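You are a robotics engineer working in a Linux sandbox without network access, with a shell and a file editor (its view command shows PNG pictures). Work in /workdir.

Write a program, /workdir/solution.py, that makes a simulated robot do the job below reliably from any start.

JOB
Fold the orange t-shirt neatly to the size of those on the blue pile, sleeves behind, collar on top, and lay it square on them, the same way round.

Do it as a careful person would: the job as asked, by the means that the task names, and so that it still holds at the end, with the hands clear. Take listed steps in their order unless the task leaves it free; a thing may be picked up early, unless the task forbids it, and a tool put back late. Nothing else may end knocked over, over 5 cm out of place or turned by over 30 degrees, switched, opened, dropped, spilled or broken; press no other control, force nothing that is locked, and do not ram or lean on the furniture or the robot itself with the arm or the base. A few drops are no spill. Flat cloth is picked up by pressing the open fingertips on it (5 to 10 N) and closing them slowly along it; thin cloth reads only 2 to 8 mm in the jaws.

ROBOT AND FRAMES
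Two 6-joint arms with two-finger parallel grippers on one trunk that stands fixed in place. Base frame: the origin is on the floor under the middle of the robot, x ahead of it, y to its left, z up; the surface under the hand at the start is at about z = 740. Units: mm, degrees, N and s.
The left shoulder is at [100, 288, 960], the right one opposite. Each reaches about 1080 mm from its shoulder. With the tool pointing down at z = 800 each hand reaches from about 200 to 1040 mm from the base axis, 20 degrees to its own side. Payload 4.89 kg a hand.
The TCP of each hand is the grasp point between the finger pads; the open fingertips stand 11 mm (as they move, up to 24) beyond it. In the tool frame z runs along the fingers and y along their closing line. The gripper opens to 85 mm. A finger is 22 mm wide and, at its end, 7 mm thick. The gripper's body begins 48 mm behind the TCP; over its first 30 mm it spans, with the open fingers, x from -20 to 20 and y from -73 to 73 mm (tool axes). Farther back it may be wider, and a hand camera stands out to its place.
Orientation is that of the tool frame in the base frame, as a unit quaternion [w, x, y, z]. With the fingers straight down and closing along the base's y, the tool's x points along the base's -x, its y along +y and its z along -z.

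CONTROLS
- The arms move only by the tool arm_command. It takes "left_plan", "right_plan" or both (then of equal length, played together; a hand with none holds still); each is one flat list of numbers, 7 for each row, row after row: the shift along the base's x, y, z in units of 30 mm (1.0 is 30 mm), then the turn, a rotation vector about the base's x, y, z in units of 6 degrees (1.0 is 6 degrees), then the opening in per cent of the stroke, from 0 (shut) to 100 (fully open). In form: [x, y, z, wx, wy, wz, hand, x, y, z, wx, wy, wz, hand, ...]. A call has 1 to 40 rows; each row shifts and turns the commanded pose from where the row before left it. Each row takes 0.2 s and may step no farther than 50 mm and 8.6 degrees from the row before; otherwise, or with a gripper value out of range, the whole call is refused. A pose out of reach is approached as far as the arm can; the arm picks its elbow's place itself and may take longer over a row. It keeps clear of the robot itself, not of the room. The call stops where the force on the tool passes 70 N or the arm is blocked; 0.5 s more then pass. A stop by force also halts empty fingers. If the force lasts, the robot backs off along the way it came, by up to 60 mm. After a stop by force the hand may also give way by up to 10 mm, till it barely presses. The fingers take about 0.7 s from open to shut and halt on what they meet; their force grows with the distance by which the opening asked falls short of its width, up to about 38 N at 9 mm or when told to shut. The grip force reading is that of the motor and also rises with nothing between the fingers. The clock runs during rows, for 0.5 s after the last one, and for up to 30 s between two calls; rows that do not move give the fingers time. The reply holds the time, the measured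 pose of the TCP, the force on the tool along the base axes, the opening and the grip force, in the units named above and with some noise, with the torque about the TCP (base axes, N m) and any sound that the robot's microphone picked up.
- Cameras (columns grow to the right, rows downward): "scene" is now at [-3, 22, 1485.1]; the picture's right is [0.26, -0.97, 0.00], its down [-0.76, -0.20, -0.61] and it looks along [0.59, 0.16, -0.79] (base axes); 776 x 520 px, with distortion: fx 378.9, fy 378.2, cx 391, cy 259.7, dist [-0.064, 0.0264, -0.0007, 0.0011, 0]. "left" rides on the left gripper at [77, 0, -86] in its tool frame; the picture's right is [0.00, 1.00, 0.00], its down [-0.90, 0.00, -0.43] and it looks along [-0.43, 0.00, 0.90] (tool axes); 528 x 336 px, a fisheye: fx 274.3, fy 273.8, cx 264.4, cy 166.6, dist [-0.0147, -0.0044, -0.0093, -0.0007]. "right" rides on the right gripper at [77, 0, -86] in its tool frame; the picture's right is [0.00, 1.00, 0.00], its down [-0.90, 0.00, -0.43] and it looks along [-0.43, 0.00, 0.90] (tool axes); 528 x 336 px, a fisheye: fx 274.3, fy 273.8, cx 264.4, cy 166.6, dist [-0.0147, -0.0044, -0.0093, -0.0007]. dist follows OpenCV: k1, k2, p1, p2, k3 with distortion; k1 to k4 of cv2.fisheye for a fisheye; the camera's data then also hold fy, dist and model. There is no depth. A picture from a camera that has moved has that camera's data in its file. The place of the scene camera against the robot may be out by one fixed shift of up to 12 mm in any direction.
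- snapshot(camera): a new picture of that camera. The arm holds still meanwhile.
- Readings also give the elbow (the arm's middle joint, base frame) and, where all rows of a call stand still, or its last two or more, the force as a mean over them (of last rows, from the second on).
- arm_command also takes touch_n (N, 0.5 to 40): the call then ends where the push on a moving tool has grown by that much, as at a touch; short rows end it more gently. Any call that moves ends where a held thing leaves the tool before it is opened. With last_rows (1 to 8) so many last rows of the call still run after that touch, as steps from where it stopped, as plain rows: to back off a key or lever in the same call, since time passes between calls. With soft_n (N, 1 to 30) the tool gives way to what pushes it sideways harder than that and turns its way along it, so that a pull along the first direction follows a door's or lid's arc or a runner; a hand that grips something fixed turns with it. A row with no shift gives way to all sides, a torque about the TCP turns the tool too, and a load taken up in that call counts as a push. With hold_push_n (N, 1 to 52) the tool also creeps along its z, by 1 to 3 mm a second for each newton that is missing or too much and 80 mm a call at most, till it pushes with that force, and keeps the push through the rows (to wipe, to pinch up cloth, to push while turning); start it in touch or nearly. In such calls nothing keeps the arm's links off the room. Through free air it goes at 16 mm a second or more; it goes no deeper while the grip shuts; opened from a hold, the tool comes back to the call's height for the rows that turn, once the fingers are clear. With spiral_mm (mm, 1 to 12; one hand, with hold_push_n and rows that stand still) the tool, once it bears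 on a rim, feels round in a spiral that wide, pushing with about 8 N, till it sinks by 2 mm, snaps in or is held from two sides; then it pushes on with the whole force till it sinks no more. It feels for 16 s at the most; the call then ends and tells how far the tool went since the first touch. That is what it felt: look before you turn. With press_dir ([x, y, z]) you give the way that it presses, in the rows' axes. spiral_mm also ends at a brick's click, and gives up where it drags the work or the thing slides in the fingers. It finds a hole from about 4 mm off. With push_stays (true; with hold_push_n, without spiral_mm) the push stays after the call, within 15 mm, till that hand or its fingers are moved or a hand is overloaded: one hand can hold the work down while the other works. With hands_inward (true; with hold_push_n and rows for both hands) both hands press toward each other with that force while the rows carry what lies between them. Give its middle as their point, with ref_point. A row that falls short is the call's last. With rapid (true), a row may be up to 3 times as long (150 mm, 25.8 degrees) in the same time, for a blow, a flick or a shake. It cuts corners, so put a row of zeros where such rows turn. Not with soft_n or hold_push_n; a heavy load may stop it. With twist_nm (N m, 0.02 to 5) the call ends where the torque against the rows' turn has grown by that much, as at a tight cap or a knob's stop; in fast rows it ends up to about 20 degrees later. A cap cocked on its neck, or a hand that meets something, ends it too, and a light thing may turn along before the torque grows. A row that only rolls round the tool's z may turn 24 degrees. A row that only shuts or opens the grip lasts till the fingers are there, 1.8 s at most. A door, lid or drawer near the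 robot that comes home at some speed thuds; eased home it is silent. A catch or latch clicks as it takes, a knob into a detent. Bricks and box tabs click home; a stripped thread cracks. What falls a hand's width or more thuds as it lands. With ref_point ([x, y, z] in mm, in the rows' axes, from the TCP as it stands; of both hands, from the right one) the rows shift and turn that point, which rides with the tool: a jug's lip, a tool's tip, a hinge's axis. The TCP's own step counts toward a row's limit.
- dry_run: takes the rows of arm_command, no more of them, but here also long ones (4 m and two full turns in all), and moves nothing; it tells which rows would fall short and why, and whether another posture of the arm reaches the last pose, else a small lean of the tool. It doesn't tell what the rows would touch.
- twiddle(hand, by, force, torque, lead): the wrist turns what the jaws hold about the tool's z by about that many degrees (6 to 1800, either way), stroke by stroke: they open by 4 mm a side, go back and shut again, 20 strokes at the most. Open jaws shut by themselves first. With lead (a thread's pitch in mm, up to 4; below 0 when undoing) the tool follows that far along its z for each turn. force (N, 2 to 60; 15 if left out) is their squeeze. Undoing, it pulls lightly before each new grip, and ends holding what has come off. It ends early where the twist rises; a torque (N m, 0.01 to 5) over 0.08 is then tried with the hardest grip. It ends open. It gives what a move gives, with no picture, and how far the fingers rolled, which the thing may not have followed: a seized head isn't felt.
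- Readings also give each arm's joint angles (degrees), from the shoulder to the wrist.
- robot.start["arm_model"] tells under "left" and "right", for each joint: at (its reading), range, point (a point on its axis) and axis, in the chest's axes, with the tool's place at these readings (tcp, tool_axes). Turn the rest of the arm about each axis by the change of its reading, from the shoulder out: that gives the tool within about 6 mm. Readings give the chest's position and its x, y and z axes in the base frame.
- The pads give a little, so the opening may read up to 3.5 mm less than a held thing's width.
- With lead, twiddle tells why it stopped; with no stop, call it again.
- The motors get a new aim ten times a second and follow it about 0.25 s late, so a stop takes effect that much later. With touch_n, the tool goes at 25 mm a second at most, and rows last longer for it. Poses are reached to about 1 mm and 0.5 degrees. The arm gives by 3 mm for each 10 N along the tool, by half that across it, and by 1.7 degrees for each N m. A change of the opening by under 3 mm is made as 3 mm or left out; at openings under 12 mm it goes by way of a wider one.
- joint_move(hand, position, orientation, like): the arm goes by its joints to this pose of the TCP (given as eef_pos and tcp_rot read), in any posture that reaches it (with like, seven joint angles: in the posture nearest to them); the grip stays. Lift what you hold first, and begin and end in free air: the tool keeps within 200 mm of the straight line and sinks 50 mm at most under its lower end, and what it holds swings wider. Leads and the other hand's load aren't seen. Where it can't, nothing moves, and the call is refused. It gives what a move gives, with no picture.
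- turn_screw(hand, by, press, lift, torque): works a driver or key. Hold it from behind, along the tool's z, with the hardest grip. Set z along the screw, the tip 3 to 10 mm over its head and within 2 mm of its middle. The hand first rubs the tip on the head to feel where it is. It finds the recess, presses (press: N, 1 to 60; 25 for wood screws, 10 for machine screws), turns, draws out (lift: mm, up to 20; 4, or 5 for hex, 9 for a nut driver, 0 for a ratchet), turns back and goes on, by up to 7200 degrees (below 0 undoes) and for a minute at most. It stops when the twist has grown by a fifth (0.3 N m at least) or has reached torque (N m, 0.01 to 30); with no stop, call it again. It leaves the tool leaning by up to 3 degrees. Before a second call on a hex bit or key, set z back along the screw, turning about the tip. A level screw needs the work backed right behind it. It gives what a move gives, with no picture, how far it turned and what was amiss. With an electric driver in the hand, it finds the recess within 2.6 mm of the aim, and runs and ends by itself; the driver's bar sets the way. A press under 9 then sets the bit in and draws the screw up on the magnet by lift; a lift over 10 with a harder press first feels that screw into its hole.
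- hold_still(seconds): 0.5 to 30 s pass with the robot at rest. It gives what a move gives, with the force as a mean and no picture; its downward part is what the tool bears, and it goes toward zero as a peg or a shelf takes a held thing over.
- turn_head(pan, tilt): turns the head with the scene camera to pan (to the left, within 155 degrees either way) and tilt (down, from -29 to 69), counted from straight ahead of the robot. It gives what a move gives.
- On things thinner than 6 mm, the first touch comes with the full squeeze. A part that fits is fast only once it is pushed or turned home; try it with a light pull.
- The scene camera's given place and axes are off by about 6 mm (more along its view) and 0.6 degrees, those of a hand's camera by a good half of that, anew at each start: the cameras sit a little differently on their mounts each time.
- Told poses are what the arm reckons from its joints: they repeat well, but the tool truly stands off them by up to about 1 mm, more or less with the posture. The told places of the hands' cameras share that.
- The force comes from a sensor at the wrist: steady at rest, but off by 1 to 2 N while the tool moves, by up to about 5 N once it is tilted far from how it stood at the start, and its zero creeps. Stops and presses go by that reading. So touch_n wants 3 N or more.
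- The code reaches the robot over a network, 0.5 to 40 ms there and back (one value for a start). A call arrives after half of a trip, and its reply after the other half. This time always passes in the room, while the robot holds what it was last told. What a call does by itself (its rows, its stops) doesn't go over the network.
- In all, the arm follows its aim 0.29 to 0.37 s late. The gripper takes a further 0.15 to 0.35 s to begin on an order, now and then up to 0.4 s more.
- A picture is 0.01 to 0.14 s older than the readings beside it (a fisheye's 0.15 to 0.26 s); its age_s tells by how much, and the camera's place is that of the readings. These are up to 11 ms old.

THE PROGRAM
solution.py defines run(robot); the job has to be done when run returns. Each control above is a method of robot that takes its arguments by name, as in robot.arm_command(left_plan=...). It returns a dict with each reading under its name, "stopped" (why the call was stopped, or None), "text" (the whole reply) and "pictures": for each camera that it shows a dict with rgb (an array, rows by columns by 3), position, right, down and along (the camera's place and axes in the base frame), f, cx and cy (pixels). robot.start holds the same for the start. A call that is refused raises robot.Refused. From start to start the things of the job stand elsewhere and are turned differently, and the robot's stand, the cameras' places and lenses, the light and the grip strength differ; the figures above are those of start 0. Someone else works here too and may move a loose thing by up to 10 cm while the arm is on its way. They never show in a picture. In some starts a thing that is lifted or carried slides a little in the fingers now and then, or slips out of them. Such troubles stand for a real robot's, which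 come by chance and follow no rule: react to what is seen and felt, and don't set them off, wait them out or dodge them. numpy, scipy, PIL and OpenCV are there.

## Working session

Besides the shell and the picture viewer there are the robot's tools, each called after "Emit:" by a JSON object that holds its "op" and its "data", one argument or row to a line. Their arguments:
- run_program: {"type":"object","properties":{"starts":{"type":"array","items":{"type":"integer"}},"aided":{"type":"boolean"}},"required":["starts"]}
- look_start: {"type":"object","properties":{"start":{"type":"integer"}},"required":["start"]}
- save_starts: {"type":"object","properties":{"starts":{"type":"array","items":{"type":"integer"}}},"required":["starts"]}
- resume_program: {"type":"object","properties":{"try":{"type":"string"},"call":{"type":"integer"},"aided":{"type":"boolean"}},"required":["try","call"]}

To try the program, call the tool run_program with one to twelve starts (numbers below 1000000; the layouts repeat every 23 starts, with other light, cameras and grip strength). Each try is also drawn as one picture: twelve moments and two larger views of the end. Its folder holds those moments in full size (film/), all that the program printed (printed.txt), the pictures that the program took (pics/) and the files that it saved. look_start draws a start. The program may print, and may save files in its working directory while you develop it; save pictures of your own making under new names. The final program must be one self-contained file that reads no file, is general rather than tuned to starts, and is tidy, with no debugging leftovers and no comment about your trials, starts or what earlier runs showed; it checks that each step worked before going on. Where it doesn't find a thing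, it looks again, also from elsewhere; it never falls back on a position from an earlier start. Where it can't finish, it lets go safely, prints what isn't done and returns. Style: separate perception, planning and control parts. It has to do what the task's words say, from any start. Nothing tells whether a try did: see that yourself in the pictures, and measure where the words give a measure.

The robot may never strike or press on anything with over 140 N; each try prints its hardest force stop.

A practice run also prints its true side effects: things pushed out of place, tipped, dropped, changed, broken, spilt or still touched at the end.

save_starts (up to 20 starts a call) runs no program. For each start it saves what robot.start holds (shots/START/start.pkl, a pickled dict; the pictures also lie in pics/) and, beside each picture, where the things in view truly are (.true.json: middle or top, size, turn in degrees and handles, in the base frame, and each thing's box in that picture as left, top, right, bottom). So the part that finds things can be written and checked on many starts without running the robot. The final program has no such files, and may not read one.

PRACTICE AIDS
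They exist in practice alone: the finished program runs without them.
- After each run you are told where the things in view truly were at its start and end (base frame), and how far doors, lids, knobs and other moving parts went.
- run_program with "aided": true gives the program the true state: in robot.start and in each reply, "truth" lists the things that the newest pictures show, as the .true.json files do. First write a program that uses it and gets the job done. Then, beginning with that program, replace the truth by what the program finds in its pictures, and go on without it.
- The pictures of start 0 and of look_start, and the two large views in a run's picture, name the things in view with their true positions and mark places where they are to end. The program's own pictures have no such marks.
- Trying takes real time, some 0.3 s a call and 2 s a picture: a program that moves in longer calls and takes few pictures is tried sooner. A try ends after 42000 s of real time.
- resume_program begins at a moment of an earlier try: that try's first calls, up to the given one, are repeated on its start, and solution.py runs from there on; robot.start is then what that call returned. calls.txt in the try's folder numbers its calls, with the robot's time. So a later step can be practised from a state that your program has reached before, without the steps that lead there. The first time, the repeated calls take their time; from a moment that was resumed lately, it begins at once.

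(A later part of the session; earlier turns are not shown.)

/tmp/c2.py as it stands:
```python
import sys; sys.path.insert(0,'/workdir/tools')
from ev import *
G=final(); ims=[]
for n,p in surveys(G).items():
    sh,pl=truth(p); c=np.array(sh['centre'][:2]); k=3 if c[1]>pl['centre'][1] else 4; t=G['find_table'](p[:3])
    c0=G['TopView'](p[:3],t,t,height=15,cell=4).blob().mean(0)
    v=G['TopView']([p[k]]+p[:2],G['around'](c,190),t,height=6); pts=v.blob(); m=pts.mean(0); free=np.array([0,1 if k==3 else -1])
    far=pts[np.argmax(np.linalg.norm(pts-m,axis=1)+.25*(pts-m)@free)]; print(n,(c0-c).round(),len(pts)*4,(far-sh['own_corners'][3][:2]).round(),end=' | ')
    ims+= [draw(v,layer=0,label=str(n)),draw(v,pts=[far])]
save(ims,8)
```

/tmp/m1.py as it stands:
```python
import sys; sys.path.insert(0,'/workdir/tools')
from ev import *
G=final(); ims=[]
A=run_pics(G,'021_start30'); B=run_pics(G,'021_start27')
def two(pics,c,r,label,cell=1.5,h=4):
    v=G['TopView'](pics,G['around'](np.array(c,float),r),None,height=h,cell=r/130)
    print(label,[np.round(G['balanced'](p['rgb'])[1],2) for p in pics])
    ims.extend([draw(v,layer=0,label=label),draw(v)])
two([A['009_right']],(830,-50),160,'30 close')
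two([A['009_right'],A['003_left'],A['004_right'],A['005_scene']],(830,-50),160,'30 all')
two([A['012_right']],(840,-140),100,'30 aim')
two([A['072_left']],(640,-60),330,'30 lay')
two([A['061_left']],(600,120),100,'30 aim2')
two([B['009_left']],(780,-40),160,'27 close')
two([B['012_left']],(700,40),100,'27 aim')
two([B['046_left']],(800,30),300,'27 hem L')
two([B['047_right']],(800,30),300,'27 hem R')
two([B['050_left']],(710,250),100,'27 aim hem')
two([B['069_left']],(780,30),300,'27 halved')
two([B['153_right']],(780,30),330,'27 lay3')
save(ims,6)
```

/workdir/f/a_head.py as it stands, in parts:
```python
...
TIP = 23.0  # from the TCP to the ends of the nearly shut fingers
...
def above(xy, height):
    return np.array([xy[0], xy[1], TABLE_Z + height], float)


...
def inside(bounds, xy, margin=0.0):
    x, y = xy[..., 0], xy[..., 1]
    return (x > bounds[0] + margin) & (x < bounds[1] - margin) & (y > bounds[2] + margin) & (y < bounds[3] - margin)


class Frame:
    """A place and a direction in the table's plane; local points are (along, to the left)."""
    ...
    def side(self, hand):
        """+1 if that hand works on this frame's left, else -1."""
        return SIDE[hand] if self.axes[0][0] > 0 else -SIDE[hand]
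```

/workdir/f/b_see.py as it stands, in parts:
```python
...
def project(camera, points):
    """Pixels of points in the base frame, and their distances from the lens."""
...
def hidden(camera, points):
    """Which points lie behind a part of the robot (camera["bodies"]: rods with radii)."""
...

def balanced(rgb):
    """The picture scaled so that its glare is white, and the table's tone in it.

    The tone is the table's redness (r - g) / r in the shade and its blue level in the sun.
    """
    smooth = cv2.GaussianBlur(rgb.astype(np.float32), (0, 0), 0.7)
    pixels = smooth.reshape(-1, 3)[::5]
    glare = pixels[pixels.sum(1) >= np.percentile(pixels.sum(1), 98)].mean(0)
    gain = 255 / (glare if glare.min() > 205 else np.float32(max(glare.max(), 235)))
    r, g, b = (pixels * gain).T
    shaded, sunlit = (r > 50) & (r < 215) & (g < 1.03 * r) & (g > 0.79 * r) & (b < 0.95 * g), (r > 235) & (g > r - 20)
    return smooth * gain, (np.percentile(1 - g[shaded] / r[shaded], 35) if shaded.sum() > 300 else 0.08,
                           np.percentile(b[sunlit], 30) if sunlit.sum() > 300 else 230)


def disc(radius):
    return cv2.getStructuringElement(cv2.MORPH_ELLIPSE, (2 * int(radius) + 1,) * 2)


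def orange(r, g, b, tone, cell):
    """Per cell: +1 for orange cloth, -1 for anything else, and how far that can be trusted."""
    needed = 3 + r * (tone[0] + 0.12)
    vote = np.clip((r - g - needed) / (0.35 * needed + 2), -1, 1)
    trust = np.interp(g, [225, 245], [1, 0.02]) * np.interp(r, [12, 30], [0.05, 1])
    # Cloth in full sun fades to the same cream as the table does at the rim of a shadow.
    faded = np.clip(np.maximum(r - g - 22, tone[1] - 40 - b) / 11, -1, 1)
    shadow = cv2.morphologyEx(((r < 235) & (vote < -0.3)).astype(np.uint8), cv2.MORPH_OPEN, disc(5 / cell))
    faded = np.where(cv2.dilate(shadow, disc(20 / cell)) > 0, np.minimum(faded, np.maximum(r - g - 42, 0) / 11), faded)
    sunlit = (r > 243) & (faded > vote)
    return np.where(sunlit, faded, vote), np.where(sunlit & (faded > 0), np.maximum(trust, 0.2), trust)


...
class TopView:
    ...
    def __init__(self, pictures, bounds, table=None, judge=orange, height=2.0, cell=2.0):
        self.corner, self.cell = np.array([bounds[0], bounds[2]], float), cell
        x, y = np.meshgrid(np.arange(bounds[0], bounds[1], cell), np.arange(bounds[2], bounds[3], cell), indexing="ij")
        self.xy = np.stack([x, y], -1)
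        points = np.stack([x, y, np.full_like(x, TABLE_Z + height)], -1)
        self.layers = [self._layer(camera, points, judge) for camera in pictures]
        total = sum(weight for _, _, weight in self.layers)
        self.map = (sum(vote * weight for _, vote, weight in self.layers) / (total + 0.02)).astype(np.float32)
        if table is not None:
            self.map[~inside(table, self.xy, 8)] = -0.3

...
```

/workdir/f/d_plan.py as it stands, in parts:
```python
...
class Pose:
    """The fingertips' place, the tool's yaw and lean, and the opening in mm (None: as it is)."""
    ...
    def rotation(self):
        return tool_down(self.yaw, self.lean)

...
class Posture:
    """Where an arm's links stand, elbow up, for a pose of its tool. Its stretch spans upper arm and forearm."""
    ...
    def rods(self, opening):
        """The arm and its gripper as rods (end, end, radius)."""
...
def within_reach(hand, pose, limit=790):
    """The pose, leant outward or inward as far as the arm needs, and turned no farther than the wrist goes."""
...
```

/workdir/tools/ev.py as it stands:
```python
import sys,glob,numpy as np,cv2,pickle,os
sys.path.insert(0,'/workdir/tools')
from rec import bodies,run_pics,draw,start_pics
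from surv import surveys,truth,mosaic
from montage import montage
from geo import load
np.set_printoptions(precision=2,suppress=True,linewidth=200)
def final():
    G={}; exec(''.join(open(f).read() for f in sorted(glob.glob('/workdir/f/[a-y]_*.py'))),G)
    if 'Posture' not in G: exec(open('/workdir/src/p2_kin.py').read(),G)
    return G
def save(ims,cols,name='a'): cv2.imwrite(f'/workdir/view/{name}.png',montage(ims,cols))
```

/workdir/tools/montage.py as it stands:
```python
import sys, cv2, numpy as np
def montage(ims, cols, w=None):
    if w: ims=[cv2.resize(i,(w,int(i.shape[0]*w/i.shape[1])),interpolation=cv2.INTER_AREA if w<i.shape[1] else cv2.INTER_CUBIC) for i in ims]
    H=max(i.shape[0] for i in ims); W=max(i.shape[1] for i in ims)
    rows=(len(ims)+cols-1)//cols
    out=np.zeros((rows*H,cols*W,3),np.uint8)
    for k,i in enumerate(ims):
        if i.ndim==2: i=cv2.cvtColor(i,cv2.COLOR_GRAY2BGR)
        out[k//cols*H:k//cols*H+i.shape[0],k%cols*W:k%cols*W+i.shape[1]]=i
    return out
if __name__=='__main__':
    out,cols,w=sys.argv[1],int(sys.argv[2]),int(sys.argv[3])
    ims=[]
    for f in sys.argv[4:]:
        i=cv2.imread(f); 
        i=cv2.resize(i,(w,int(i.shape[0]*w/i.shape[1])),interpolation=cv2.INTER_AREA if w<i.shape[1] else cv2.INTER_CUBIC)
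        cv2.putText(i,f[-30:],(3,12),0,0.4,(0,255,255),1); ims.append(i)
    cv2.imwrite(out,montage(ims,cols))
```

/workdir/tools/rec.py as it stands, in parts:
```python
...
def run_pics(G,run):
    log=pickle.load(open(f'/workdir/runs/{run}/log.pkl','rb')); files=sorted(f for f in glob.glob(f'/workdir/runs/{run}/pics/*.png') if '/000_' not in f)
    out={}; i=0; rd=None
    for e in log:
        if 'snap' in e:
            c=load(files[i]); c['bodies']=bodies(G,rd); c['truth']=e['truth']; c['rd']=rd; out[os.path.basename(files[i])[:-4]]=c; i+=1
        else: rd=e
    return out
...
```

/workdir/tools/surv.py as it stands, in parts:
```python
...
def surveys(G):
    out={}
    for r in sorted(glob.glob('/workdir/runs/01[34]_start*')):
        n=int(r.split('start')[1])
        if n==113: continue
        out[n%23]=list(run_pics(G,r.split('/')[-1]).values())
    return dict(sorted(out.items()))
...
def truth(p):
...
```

View /workdir/view/a.png

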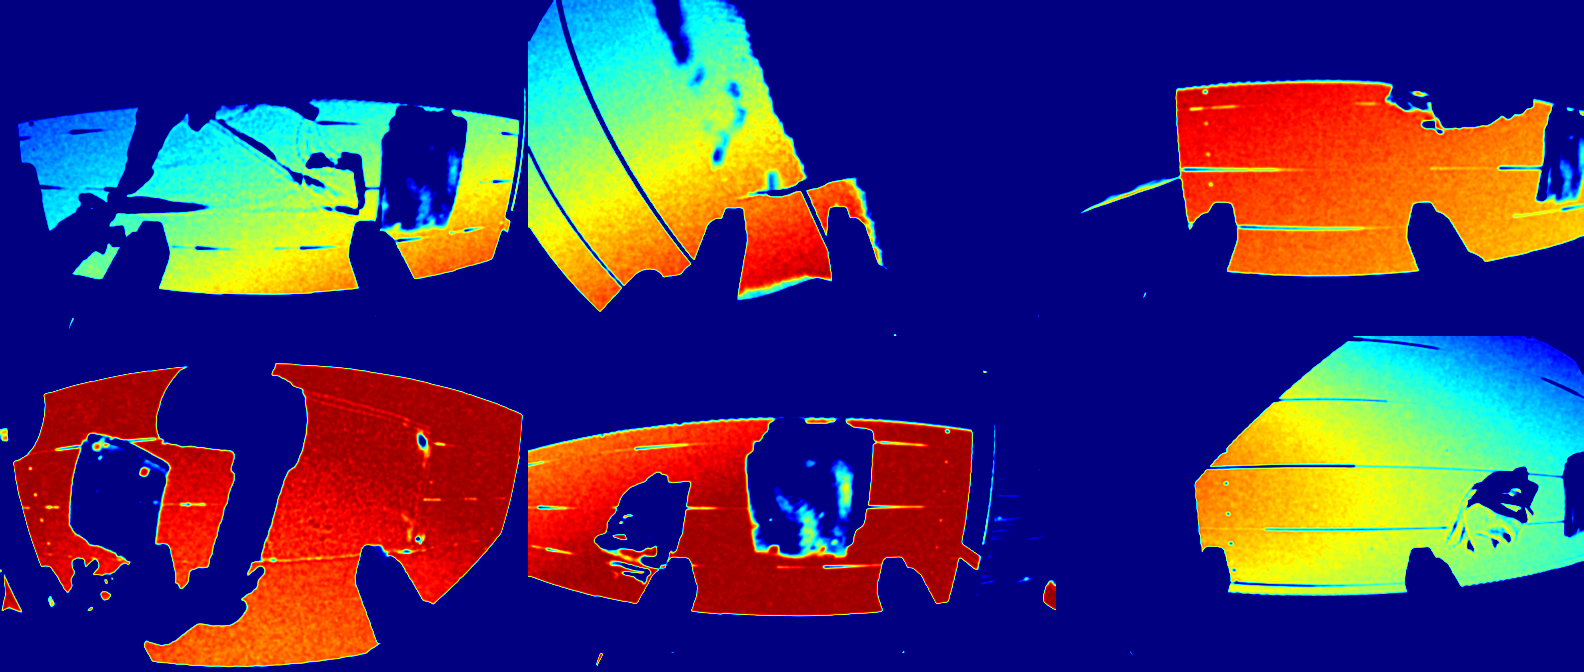

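```bash
cd /workdir && python3 - <<'E'
def sub(f,a,b):
    s=open(f).read(); assert s.count(a)==1,(f,a,s.count(a)); open(f,'w').write(s.replace(a,b))
sub('f/b_see.py','''def balanced(rgb):
''','''def glare_level(red):
    """The level at which the red saturates, which slopes across the picture; None if it nowhere does."""
    flat = (red > 205) & (cv2.morphologyEx(red, cv2.MORPH_GRADIENT, disc(2)) < 6)
    if flat.sum() < 1500:
        return None
    terms = np.dstack([np.ones_like(red), *(index - index[flat].mean() for index in np.indices(red.shape))])
    level = np.percentile(red[flat], 90)
    for slack in (20, 6, 3, 3):
        chosen = flat & (red > level - slack)
        known = terms[chosen]
        level = terms @ np.linalg.solve(known.T @ known + np.diag([0, 2e5, 2e5]), known.T @ red[chosen])
    return np.clip(level, 200, 255).astype(np.float32)


def balanced(rgb):
''')
sub('f/b_see.py','''    pixels = smooth.reshape(-1, 3)[::5]
    glare = pixels[pixels.sum(1) >= np.percentile(pixels.sum(1), 98)].mean(0)
''','''    level = glare_level(smooth[..., 0])
    if level is not None:
        smooth *= (level.max() / level)[..., None]
    pixels = smooth.reshape(-1, 3)[::5]
    glare = pixels[pixels.sum(1) >= np.percentile(pixels.sum(1), 98)].mean(0)
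''')
E
cat tools/surv.py; cat > /tmp/m5.py <<'E'
import sys; sys.path.insert(0,'/workdir/tools')
from ev import *
G=final()
for n,p in surveys(G).items():
    sh,pl=truth(p); c=np.array(sh['centre'][:2]); q=np.array(pl['centre'][:2]); t=G['find_table'](p[:3]); out=''
    for k in (0,1):
        v=G['TopView']([p[k]],t,t,height=0,cell=3); col,vote,w=v.layers[0]; tone=G['balanced'](p[k]['rgb'])[1]
        m=(w>0)&G['inside'](t,v.xy,40)&(np.linalg.norm(v.xy-c,axis=-1)>230)&(np.linalg.norm(v.xy-q,axis=-1)>220)
        r,g,b=col[m].T
        def P(s,x,pc): return '%3d'%np.percentile(x[s],pc) if s.sum()>150 else '  -'
        out+=' | t%.2f b%3d '%tone+' '.join(P((r>a)&(r<=e),r-g,98) for a,e in ((50,120),(120,170),(170,215),(215,243),(243,300)))+'  r-b:'+' '.join(P(r>243,r-b,pc) for pc in (50,90,99))
    print('%2d'%n,out)
E
python3 /tmp/m5.py
```

```text
import sys,glob,numpy as np,cv2,pickle
sys.path.insert(0,'/workdir/tools')
from rec import *
from montage import montage
def surveys(G):
    out={}
    for r in sorted(glob.glob('/workdir/runs/01[34]_start*')):
        n=int(r.split('start')[1])
        if n==113: continue
        out[n%23]=list(run_pics(G,r.split('/')[-1]).values())
    return dict(sorted(out.items()))
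def mosaic(v):
    W=np.array([l[2] for l in v.layers]); C=np.array([l[0] for l in v.layers]); k=W.argmax(0)
    im=np.take_along_axis(C,k[None,...,None],0)[0]*(W.max(0)>0)[...,None]
    return im[...,::-1].astype(np.uint8).copy()
if __name__=='__main__':
    G=lib('p0_head','p1_see','p2_kin'); ims=[]
    for n,p in surveys(G).items():
        v=G['TopView'](p[:3],(100,1500,-1000,1000),judge=lambda c,w:(c[...,0]*0,c[...,0]*0+1),height=0,cell=5)
        im=mosaic(v)[::-1,::-1].copy(); cv2.putText(im,str(n),(4,16),0,.6,(0,255,255)); ims.append(im)
    cv2.imwrite('/workdir/view/a.png',montage(ims,4))
def truth(p):
    sh=pl=None
    for c in p:
        T=c['truth']; T=T['things'] if isinstance(T,dict) else T
        for t in T or []:
            if 'orange' in t['name']: sh=t
            elif t['centre'][2]>765: pl=t
    return sh,pl
 0  | t0.07 b240   9  12  11   9   4  r-b:  6  17  24 | t0.07 b240  12  16  17  14   2  r-b:  4  19  38
 1  | t0.11 b254   -  22  18  12   0  r-b:  0   1  15 | t0.09 b252  14  20  20  17   2  r-b:  0   4  24
 2  | t0.02 b254  15   6   8   7   0  r-b:  0   3  37 | t0.06 b253   8  13  19  21   4  r-b:  0   8  63
 3  | t0.10 b237  14  19  28  29  21  r-b:  8  33  70 | t0.06 b234   9  16  20  21  14  r-b: 12  35  56
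 4  | t0.07 b246   -  14  18  18  10  r-b:  4  25  59 | t0.05 b251   7  10  16  16   5  r-b:  0  19  47
 5  | t0.09 b236   -  16  23  25  16  r-b: 13  32  56 | t0.04 b211   -   9  14  14   9  r-b: 28  35  40
 6  | t0.12 b251  20  25  27  24   5  r-b:  0   3  29 | t0.11 b241  17  24  26  24   6  r-b:  3  14  32
 7  | t0.09 b252   -   -   6   9   1  r-b:  0   6  20 | t0.14 b241   -   -   -  16  10  r-b: 10  16  27
 8  | t0.10 b248  13  20  25  25   6  r-b:  2  10  40 | t0.09 b254  13  16  23  23   2  r-b:  0   2  43
 9  | t0.10 b253  14  20  18  11   1  r-b:  0   1  14 | t0.09 b241  13  18  19  17   3  r-b:  5  13  27
10  | t0.10 b232   -  17  18  16   5  r-b: 17  25  34 | t0.14 b240  15   -   -  20  13  r-b: 11  19  31
11  | t0.10 b247  16  19  24  22   6  r-b:  0   5  39 | t0.12 b230  17  24  26  12   -  r-b:  -   -   -
12  | t0.10 b243  14  17  17  13   4  r-b:  7  19  29 | t0.11 b230  17  22  23  19   3  r-b: 17  32  42
13  | t0.17 b253   -   -  39  44  19  r-b:  0  20  82 | t0.09 b241   -  16  22  21   9  r-b:  1  15  52
14  | t0.12 b243   -  21  25  29  13  r-b:  8  18  41 | t0.05 b254   6  11  15  17   2  r-b:  0   8  44
15  | t0.13 b254  14  24  26  21   2  r-b:  0   1  31 | t0.12 b244  17  22  23  18   5  r-b:  0   8  30
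16  | t0.01 b253   4   4  10  10   1  r-b:  0   3  45 | t0.05 b235  10  11  18  19   8  r-b:  3  25  59
17  | t0.05 b251   -   9  12  13   4  r-b:  2   5  30 | t0.05 b249   7  10  15  15   5  r-b:  0  10  42
18  | t0.03 b254   -   7  11  12   1  r-b:  0   3  35 | t0.04 b254   -   7  11  13   1  r-b:  0   0  27
19  | t0.09 b253   -  15  17  16   5  r-b:  0   5  30 | t0.10 b252   -  19  22  17   3  r-b:  0   1  37
20  | t0.09 b245  12  19  21  17   6  r-b:  3  14  38 | t0.10 b245  12  17  22  20   5  r-b:  1   8  33
22  | t0.05 b248   9  10  12  14   3  r-b:  0   4  28 | t0.04 b253   -   7  12  11   3  r-b:  0   8  32
```

```bash
cd /workdir && python3 - <<'E'
def sub(f,a,b):
    s=open(f).read(); assert s.count(a)==1,(f,a,s.count(a)); open(f,'w').write(s.replace(a,b))
sub('f/b_see.py',"needed = 3 + r * (tone[0] + 0.12)","needed = np.minimum(3 + r * (tone[0] + 0.12), 20 + 170 * tone[0])")
sub('f/b_see.py',"np.maximum(r - g - 22, tone[1] - 40 - b) / 11","np.maximum(r - g - 22, np.interp(tone[1], [140, 240, 253], [100, 203, 224]) - b) / 11")
E
python3 /tmp/m1.py; cp view/a.png view/b.png; python3 /tmp/c2.py
```

```text
30 close [array([  0.09, 253.45], dtype=float32)]
30 all [array([  0.09, 253.45], dtype=float32), array([  0.04, 250.49], dtype=float32), array([  0.06, 252.34], dtype=float32), array([  0.05, 215.32], dtype=float32)]
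30 aim [array([  0.08, 246.53], dtype=float32)]
30 lay [array([  0.05, 236.99], dtype=float32)]
30 aim2 [array([  0.05, 242.17], dtype=float32)]
27 close [array([  0.11, 253.85], dtype=float32)]
27 aim [array([  0.11, 254.  ], dtype=float32)]
27 hem L [array([  0.11, 249.15], dtype=float32)]
27 hem R [array([  0.11, 241.43], dtype=float32)]
27 aim hem [array([  0.15, 253.58], dtype=float32)]
27 halved [array([  0.12, 253.46], dtype=float32)]
27 lay3 [array([  0.12, 241.26], dtype=float32)]
0 [ -2. -10.] 33264 [-27.  14.] | 1 [-6.  0.] 33560 [-39.   8.] | 2 [5. 2.] 34660 [68. 57.] | 3 [-8. -1.] 31980 [-34.  12.] | 4 [ 6. -0.] 33360 [-28.   9.] | 5 [-7.  3.] 33164 [-33.  21.] | 6 [-5. 11.] 34204 [-25.  37.] | 7 [17. -0.] 32540 [ 43. -21.] | 8 [18. -8.] 32408 [ 35. -18.] | 9 [18. -4.] 32044 [-21.  20.] | 10 [ 3. -8.] 32348 [ 30. -25.] | 11 [-3.  3.] 33148 [-29.  21.] | 12 [-3. 13.] 33412 [-21.  31.] | 13 [-2.  8.] 33576 [-28.  20.] | 14 [-6.  6.] 33460 [-34.  20.] | 15 [-11.  10.] 34032 [-38.  11.] | 16 [-11.   2.] 34028 [-33.  12.] | 17 [-1.  6.] 32256 [-32.  24.] | 18 [ 8. -1.] 33808 [ 39. -17.] | 19 [ 6. -2.] 33104 [-17.  23.] | 20 [17. -4.] 33432 [ 31. -29.] | 22 [ 1. -3.] 32812 [-24.  24.] | 
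```

View /workdir/view/b.png

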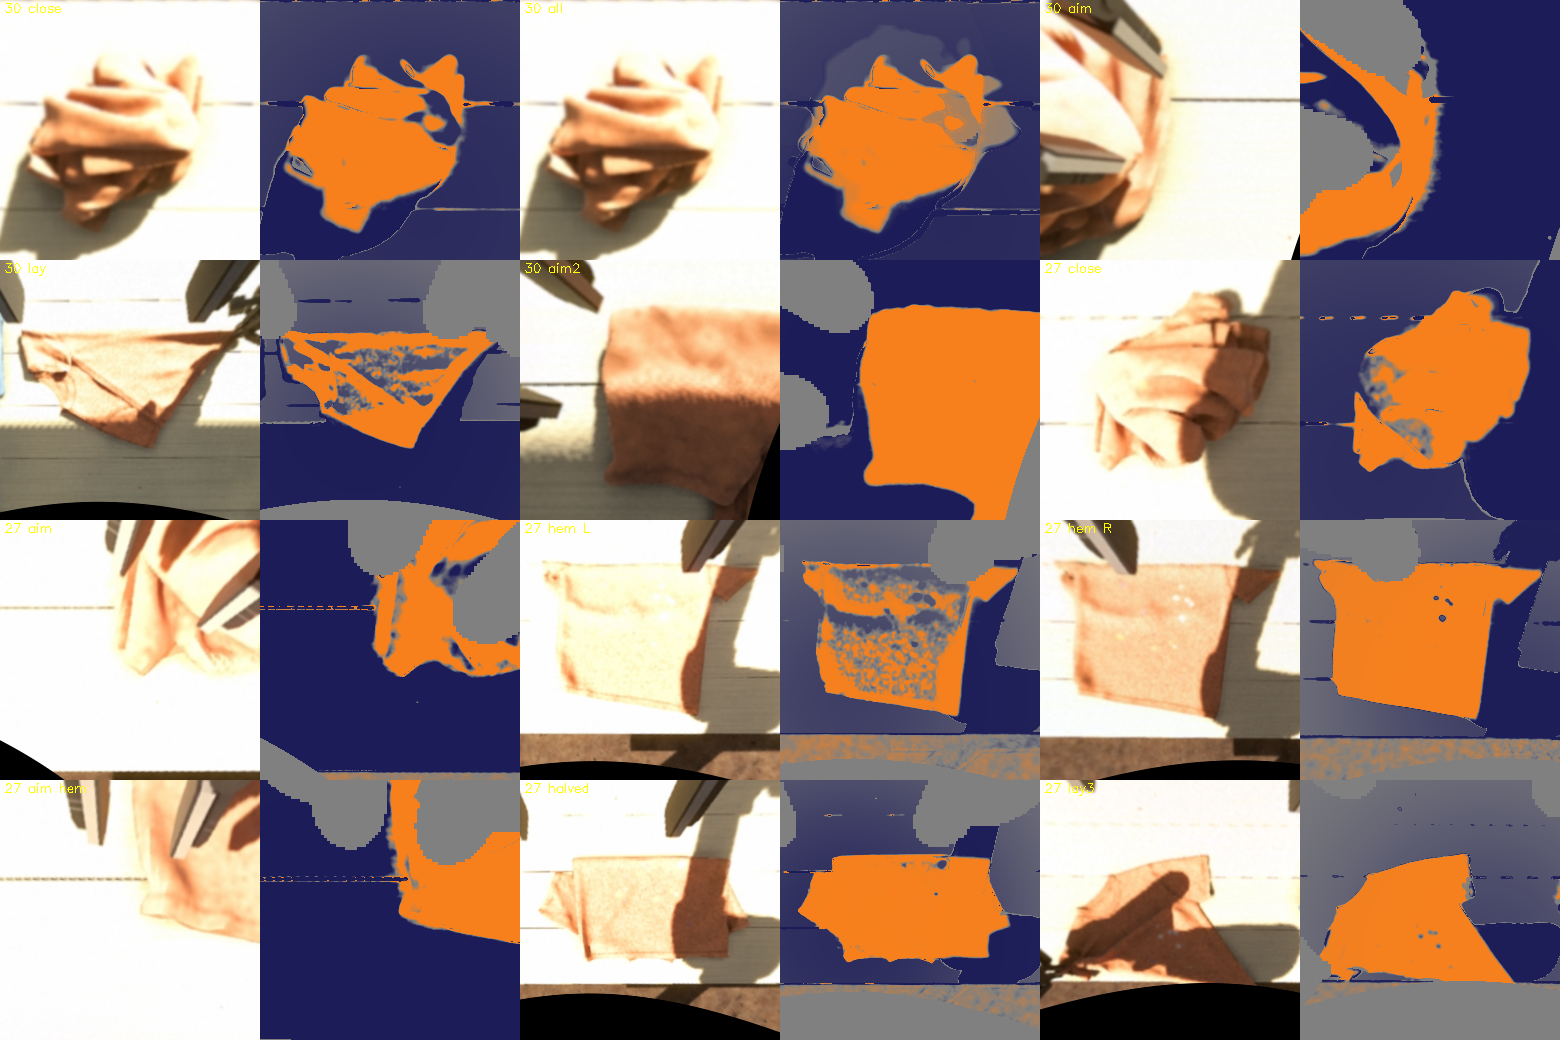

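View /workdir/view/a.png

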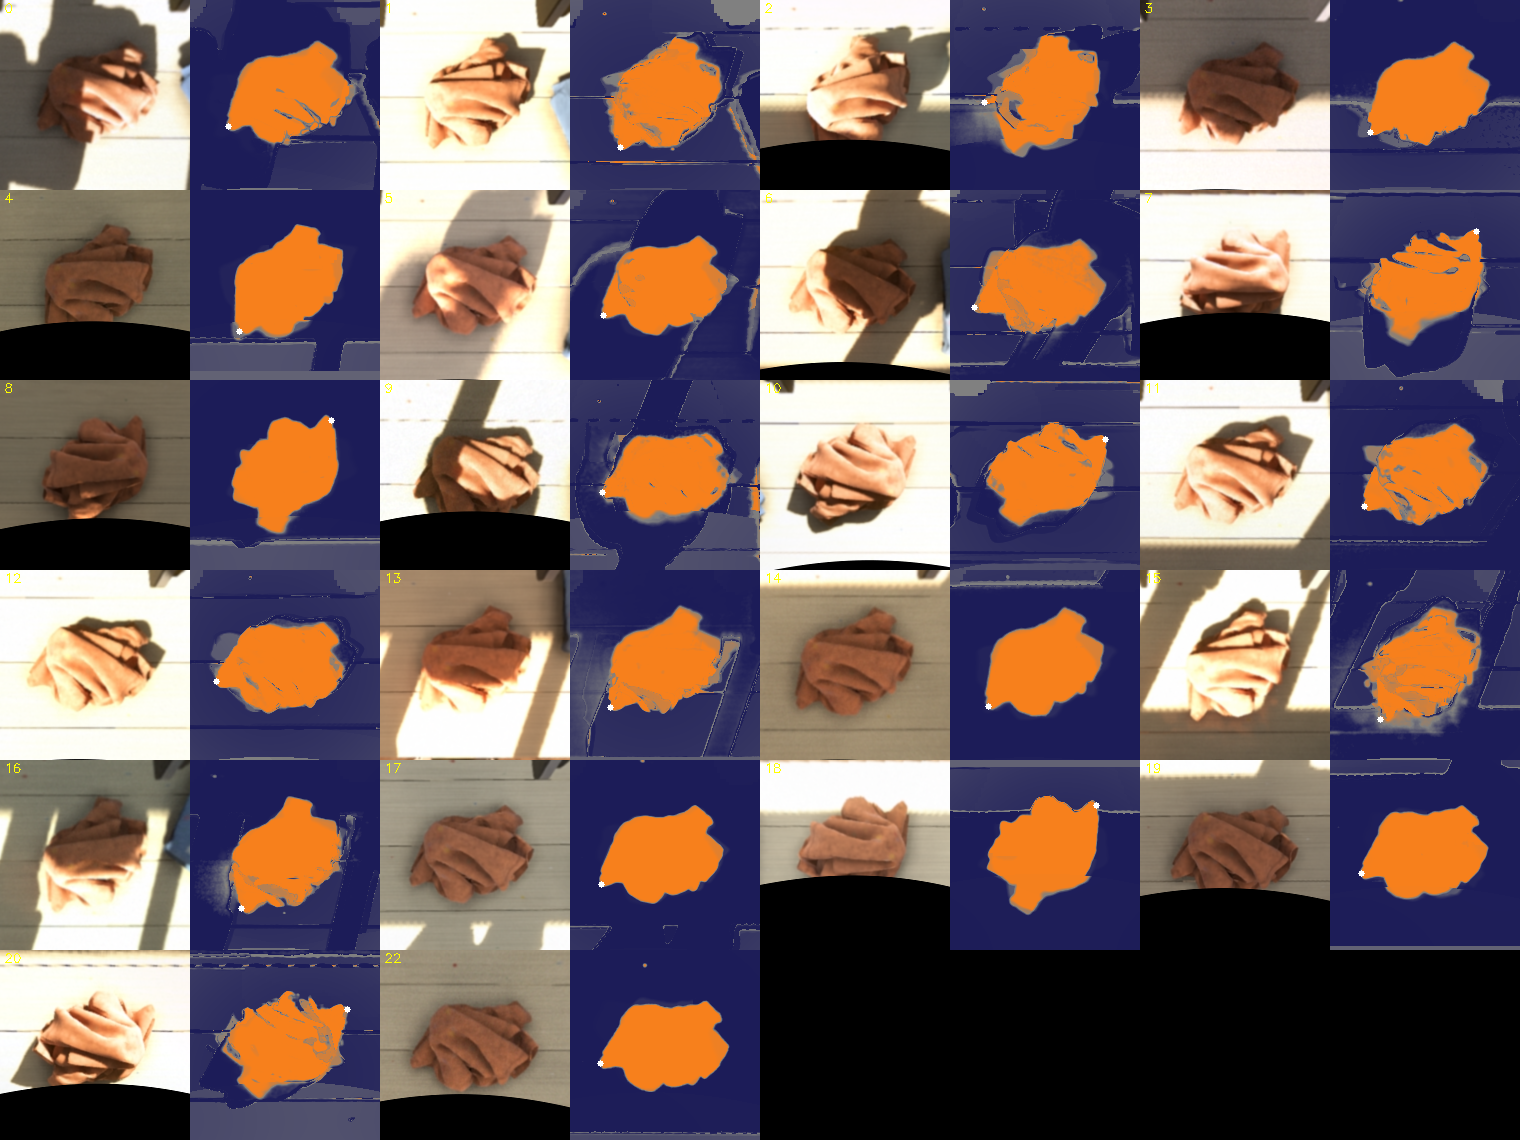

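```bash
cd /workdir && python3 - <<'E'
def sub(f,a,b):
    s=open(f).read(); assert s.count(a)==1,(f,a,s.count(a)); open(f,'w').write(s.replace(a,b))
sub('f/b_see.py',"np.percentile(b[sunlit], 30) if","np.percentile(b[sunlit], 55) if")
sub('f/b_see.py',"[140, 240, 253], [100, 203, 224]","[140, 240, 253], [100, 200, 222]")
sub('f/b_see.py',"""        self.map = (sum(vote * weight for _, vote, weight in self.layers) / (total + 0.02)).astype(np.float32)
""","""        votes = sum(vote * weight for _, vote, weight in self.layers) / (total + 0.02)
        self.map = cv2.morphologyEx(votes.astype(np.float32), cv2.MORPH_CLOSE, disc(4.5 / cell))
""")
E
python3 /tmp/m1.py; cat > /tmp/w1.py <<'E'
import sys; sys.path.insert(0,'/workdir/tools')
from ev import *
G=final(); globals().update({k:v for k,v in G.items() if k[0]!='_'})
B=run_pics(G,'021_start27'); cam0=B['058_left']
def cam(hand,pose):
    R=pose.rotation(); c=dict(cam0); tcp=pose.tip-TIP*R.apply([0,0,1])
    c.update(position=tcp+R.apply([77,0,-86]),right=R.apply([0,1,0]),down=R.apply([-.9,0,-.43]),along=R.apply([-.43,0,.9]),bodies=Posture(hand,pose).rods(2)); return c
res=[]
for along,height in ((140,165),(120,160),(160,170),(200,155)):
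  for dy in (-75,-60,-45,0,35,45,60,75):
    for lx in (0,-9,-18):
      for ly in (15,0,-8,-16,-24):
        sc=[]
        for p in (600,690):
            place=Frame((p,0),0); hand='left'
            pose=within_reach(hand,Pose(above(place.place((along,165)),height),dy,(lx,ly))); c=cam(hand,pose)
            pts=np.array([above(place.place((a,y)),2) for a in range(-40,101,20) for y in range(-40,161,20)])
            px,_=project(c,pts); ok=inside((0,527,0,335),px,8)&~hidden(c,pts)
            # hem band
            hem=pose.tip; d=pts-c['position']; t=(hem[2]-c['position'][2])/d[:,2]; xs=c['position'][0]+t*d[:,0]; ys=c['position'][1]+t*d[:,1]
            ok&=~((xs>hem[0]-25)&(ys<hem[1]+10))
            sc.append(ok.mean())
        res.append((min(sc),along,height,dy,lx,ly,np.round(sc,2)))
for r in sorted(res,key=lambda r:-r[0]+.001*abs(r[3])+.002*abs(r[4])+.002*abs(r[5]))[:14]: print(r[1:])
print([r[1:] for r in res if r[3:6]==(35,-18,-8)])
E
python3 /tmp/w1.py
```

```text
30 close [array([  0.09, 254.47], dtype=float32)]
30 all [array([  0.09, 254.47], dtype=float32), array([  0.04, 251.86], dtype=float32), array([  0.06, 253.34], dtype=float32), array([  0.05, 222.22], dtype=float32)]
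30 aim [array([  0.08, 250.04], dtype=float32)]
30 lay [array([  0.05, 252.43], dtype=float32)]
30 aim2 [array([  0.05, 246.09], dtype=float32)]
27 close [array([  0.11, 254.52], dtype=float32)]
27 aim [array([  0.11, 254.56], dtype=float32)]
27 hem L [array([  0.11, 254.31], dtype=float32)]
27 hem R [array([  0.11, 246.95], dtype=float32)]
27 aim hem [array([  0.15, 254.4 ], dtype=float32)]
27 halved [array([  0.12, 254.43], dtype=float32)]
27 lay3 [array([  0.12, 246.43], dtype=float32)]
(120, 160, 0, -18, 0, array([1., 1.]))
(140, 165, -45, 0, 0, array([1., 1.]))
(120, 160, -45, 0, 0, array([1., 1.]))
(120, 160, 0, -18, -8, array([1., 1.]))
(160, 170, -45, 0, 0, array([0.99, 0.99]))
(140, 165, -60, 0, 0, array([1., 1.]))
(120, 160, -60, 0, 0, array([1., 1.]))
(160, 170, -60, 0, 0, array([1., 1.]))
(200, 155, -60, 0, 0, array([1., 1.]))
(140, 165, -45, -9, 0, array([1., 1.]))
(120, 160, -45, -9, 0, array([1., 1.]))
(160, 170, -45, -9, 0, array([1., 1.]))
(120, 160, 0, -18, -16, array([1., 1.]))
(120, 160, -45, 0, -8, array([0.99, 0.99]))
[(140, 165, 35, -18, -8, array([0.76, 0.64])), (120, 160, 35, -18, -8, array([0.7, 0.7])), (160, 170, 35, -18, -8, array([0.67, 0.49])), (200, 155, 35, -18, -8, array([0.39, 0.14]))]
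```

View /workdir/view/a.png

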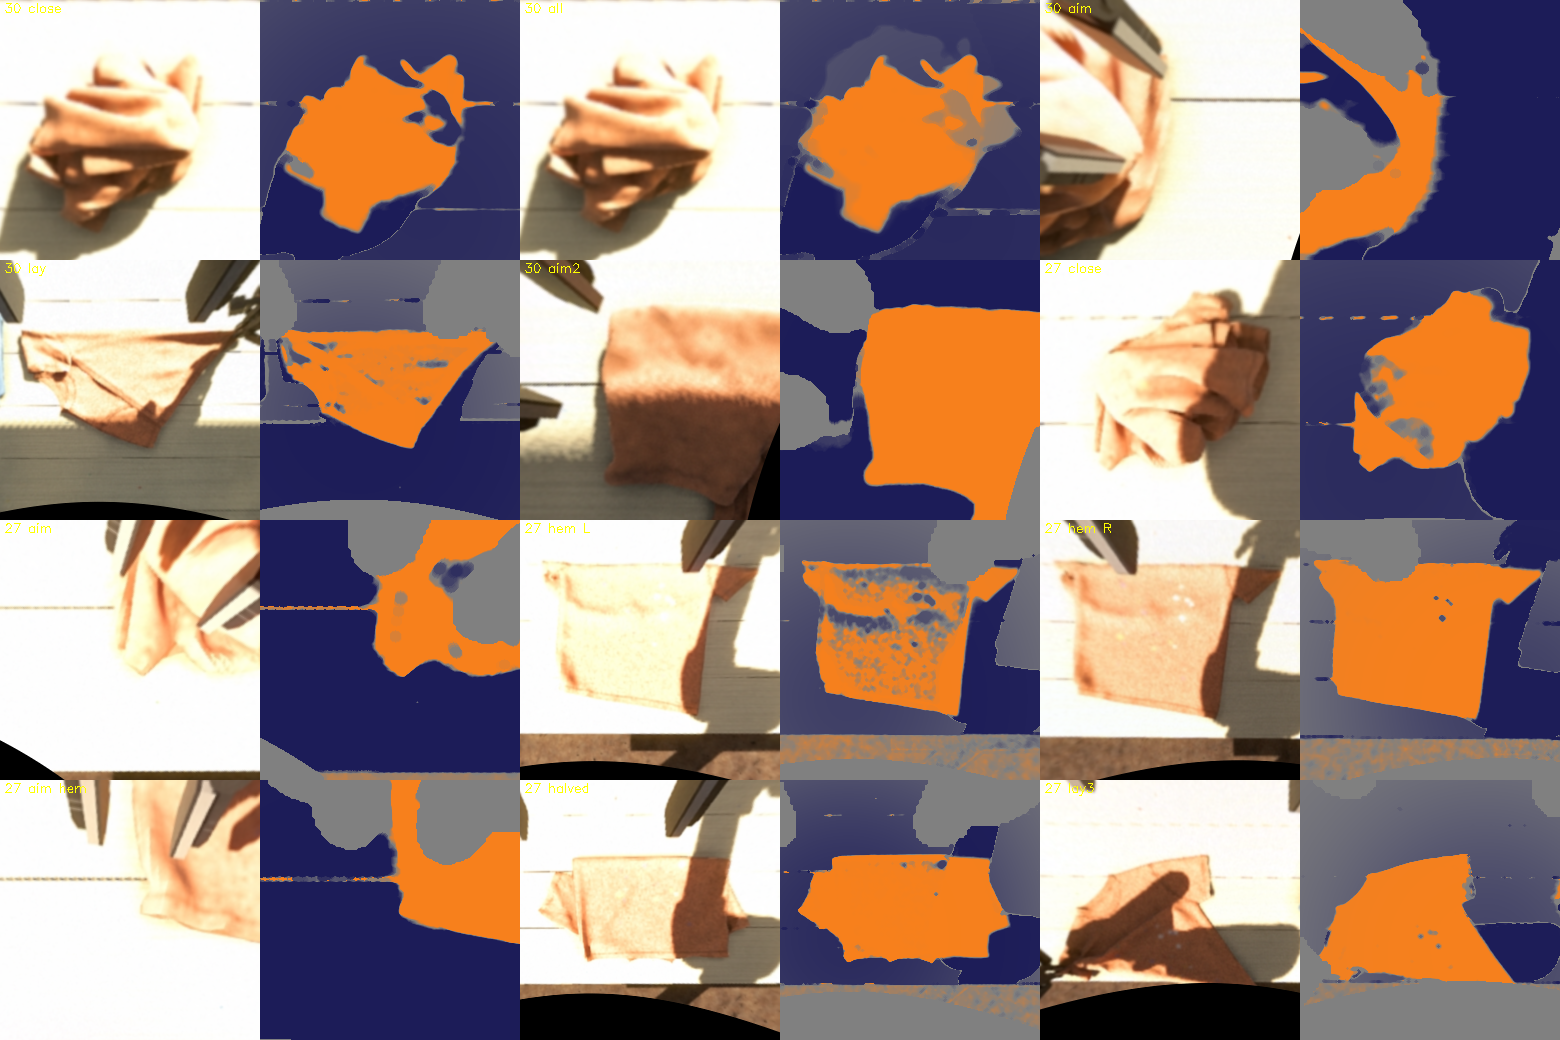

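```bash
cd /workdir && python3 - <<'E'
def sub(f,a,b):
    s=open(f).read(); assert s.count(a)==1,(f,a,s.count(a)); open(f,'w').write(s.replace(a,b))
sub('f/b_see.py',"""        self.map = cv2.morphologyEx(votes.astype(np.float32), cv2.MORPH_CLOSE, disc(4.5 / cell))
""","""        filled = cv2.morphologyEx(votes.astype(np.float32), cv2.MORPH_CLOSE, disc(4.5 / cell))
        self.map = cv2.morphologyEx(filled, cv2.MORPH_OPEN, disc(3 / cell))
""")
s=open('/tmp/w1.py').read()
s=s.replace("for p in (600,690):","for p,turn in ((560,0),(690,0),(725,180),(650,180)):").replace("place=Frame((p,0),0); hand='left'","place=Frame((p,0),turn); hand='left'; sd=place.side(hand)")
s=s.replace("place.place((along,165)),height),dy,","place.place((along,165*sd)),height),dy*sd,").replace("place.place((a,y))","place.place((a,y*sd))")
s=s.replace("(xs>hem[0]-25)&","((xs-hem[0])*sd>-25)&").replace("(-75,-60,-45,0,35,45,60,75)","(-90,-75,-60,-45,-35,0)").replace("(35,-18,-8)","(-35,-18,-8)").replace("(120,160),","(180,160),")
open('/tmp/w2.py','w').write(s)
E
python3 /tmp/w2.py
```

```text
(200, 155, -60, -9, 0, array([1.  , 1.  , 0.99, 0.99]))
(200, 155, -60, -9, -8, array([1., 1., 1., 1.]))
(200, 155, -75, 0, -16, array([1., 1., 1., 1.]))
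(200, 155, -75, -9, -8, array([1.  , 1.  , 0.99, 0.99]))
(180, 160, -75, 0, -24, array([1., 1., 1., 1.]))
(200, 155, -75, 0, -24, array([1., 1., 1., 1.]))
(180, 160, -60, -18, -8, array([1.  , 1.  , 0.99, 0.99]))
(180, 160, -75, -9, -16, array([1., 1., 1., 1.]))
(200, 155, -75, -9, -16, array([1., 1., 1., 1.]))
(200, 155, -75, 0, -8, array([1.  , 1.  , 0.97, 0.97]))
(160, 170, -60, -18, -16, array([1., 1., 1., 1.]))
(180, 160, -75, -9, -8, array([1.  , 1.  , 0.98, 0.98]))
(180, 160, -90, 0, -24, array([1., 1., 1., 1.]))
(160, 170, -90, 0, -24, array([1., 1., 1., 1.]))
[(140, 165, -35, -18, -8, array([1.  , 0.99, 0.51, 0.51])), (180, 160, -35, -18, -8, array([0.97, 0.89, 0.66, 0.66])), (160, 170, -35, -18, -8, array([0.99, 0.93, 0.6 , 0.6 ])), (200, 155, -35, -18, -8, array([0.93, 0.76, 0.73, 0.73]))]
```

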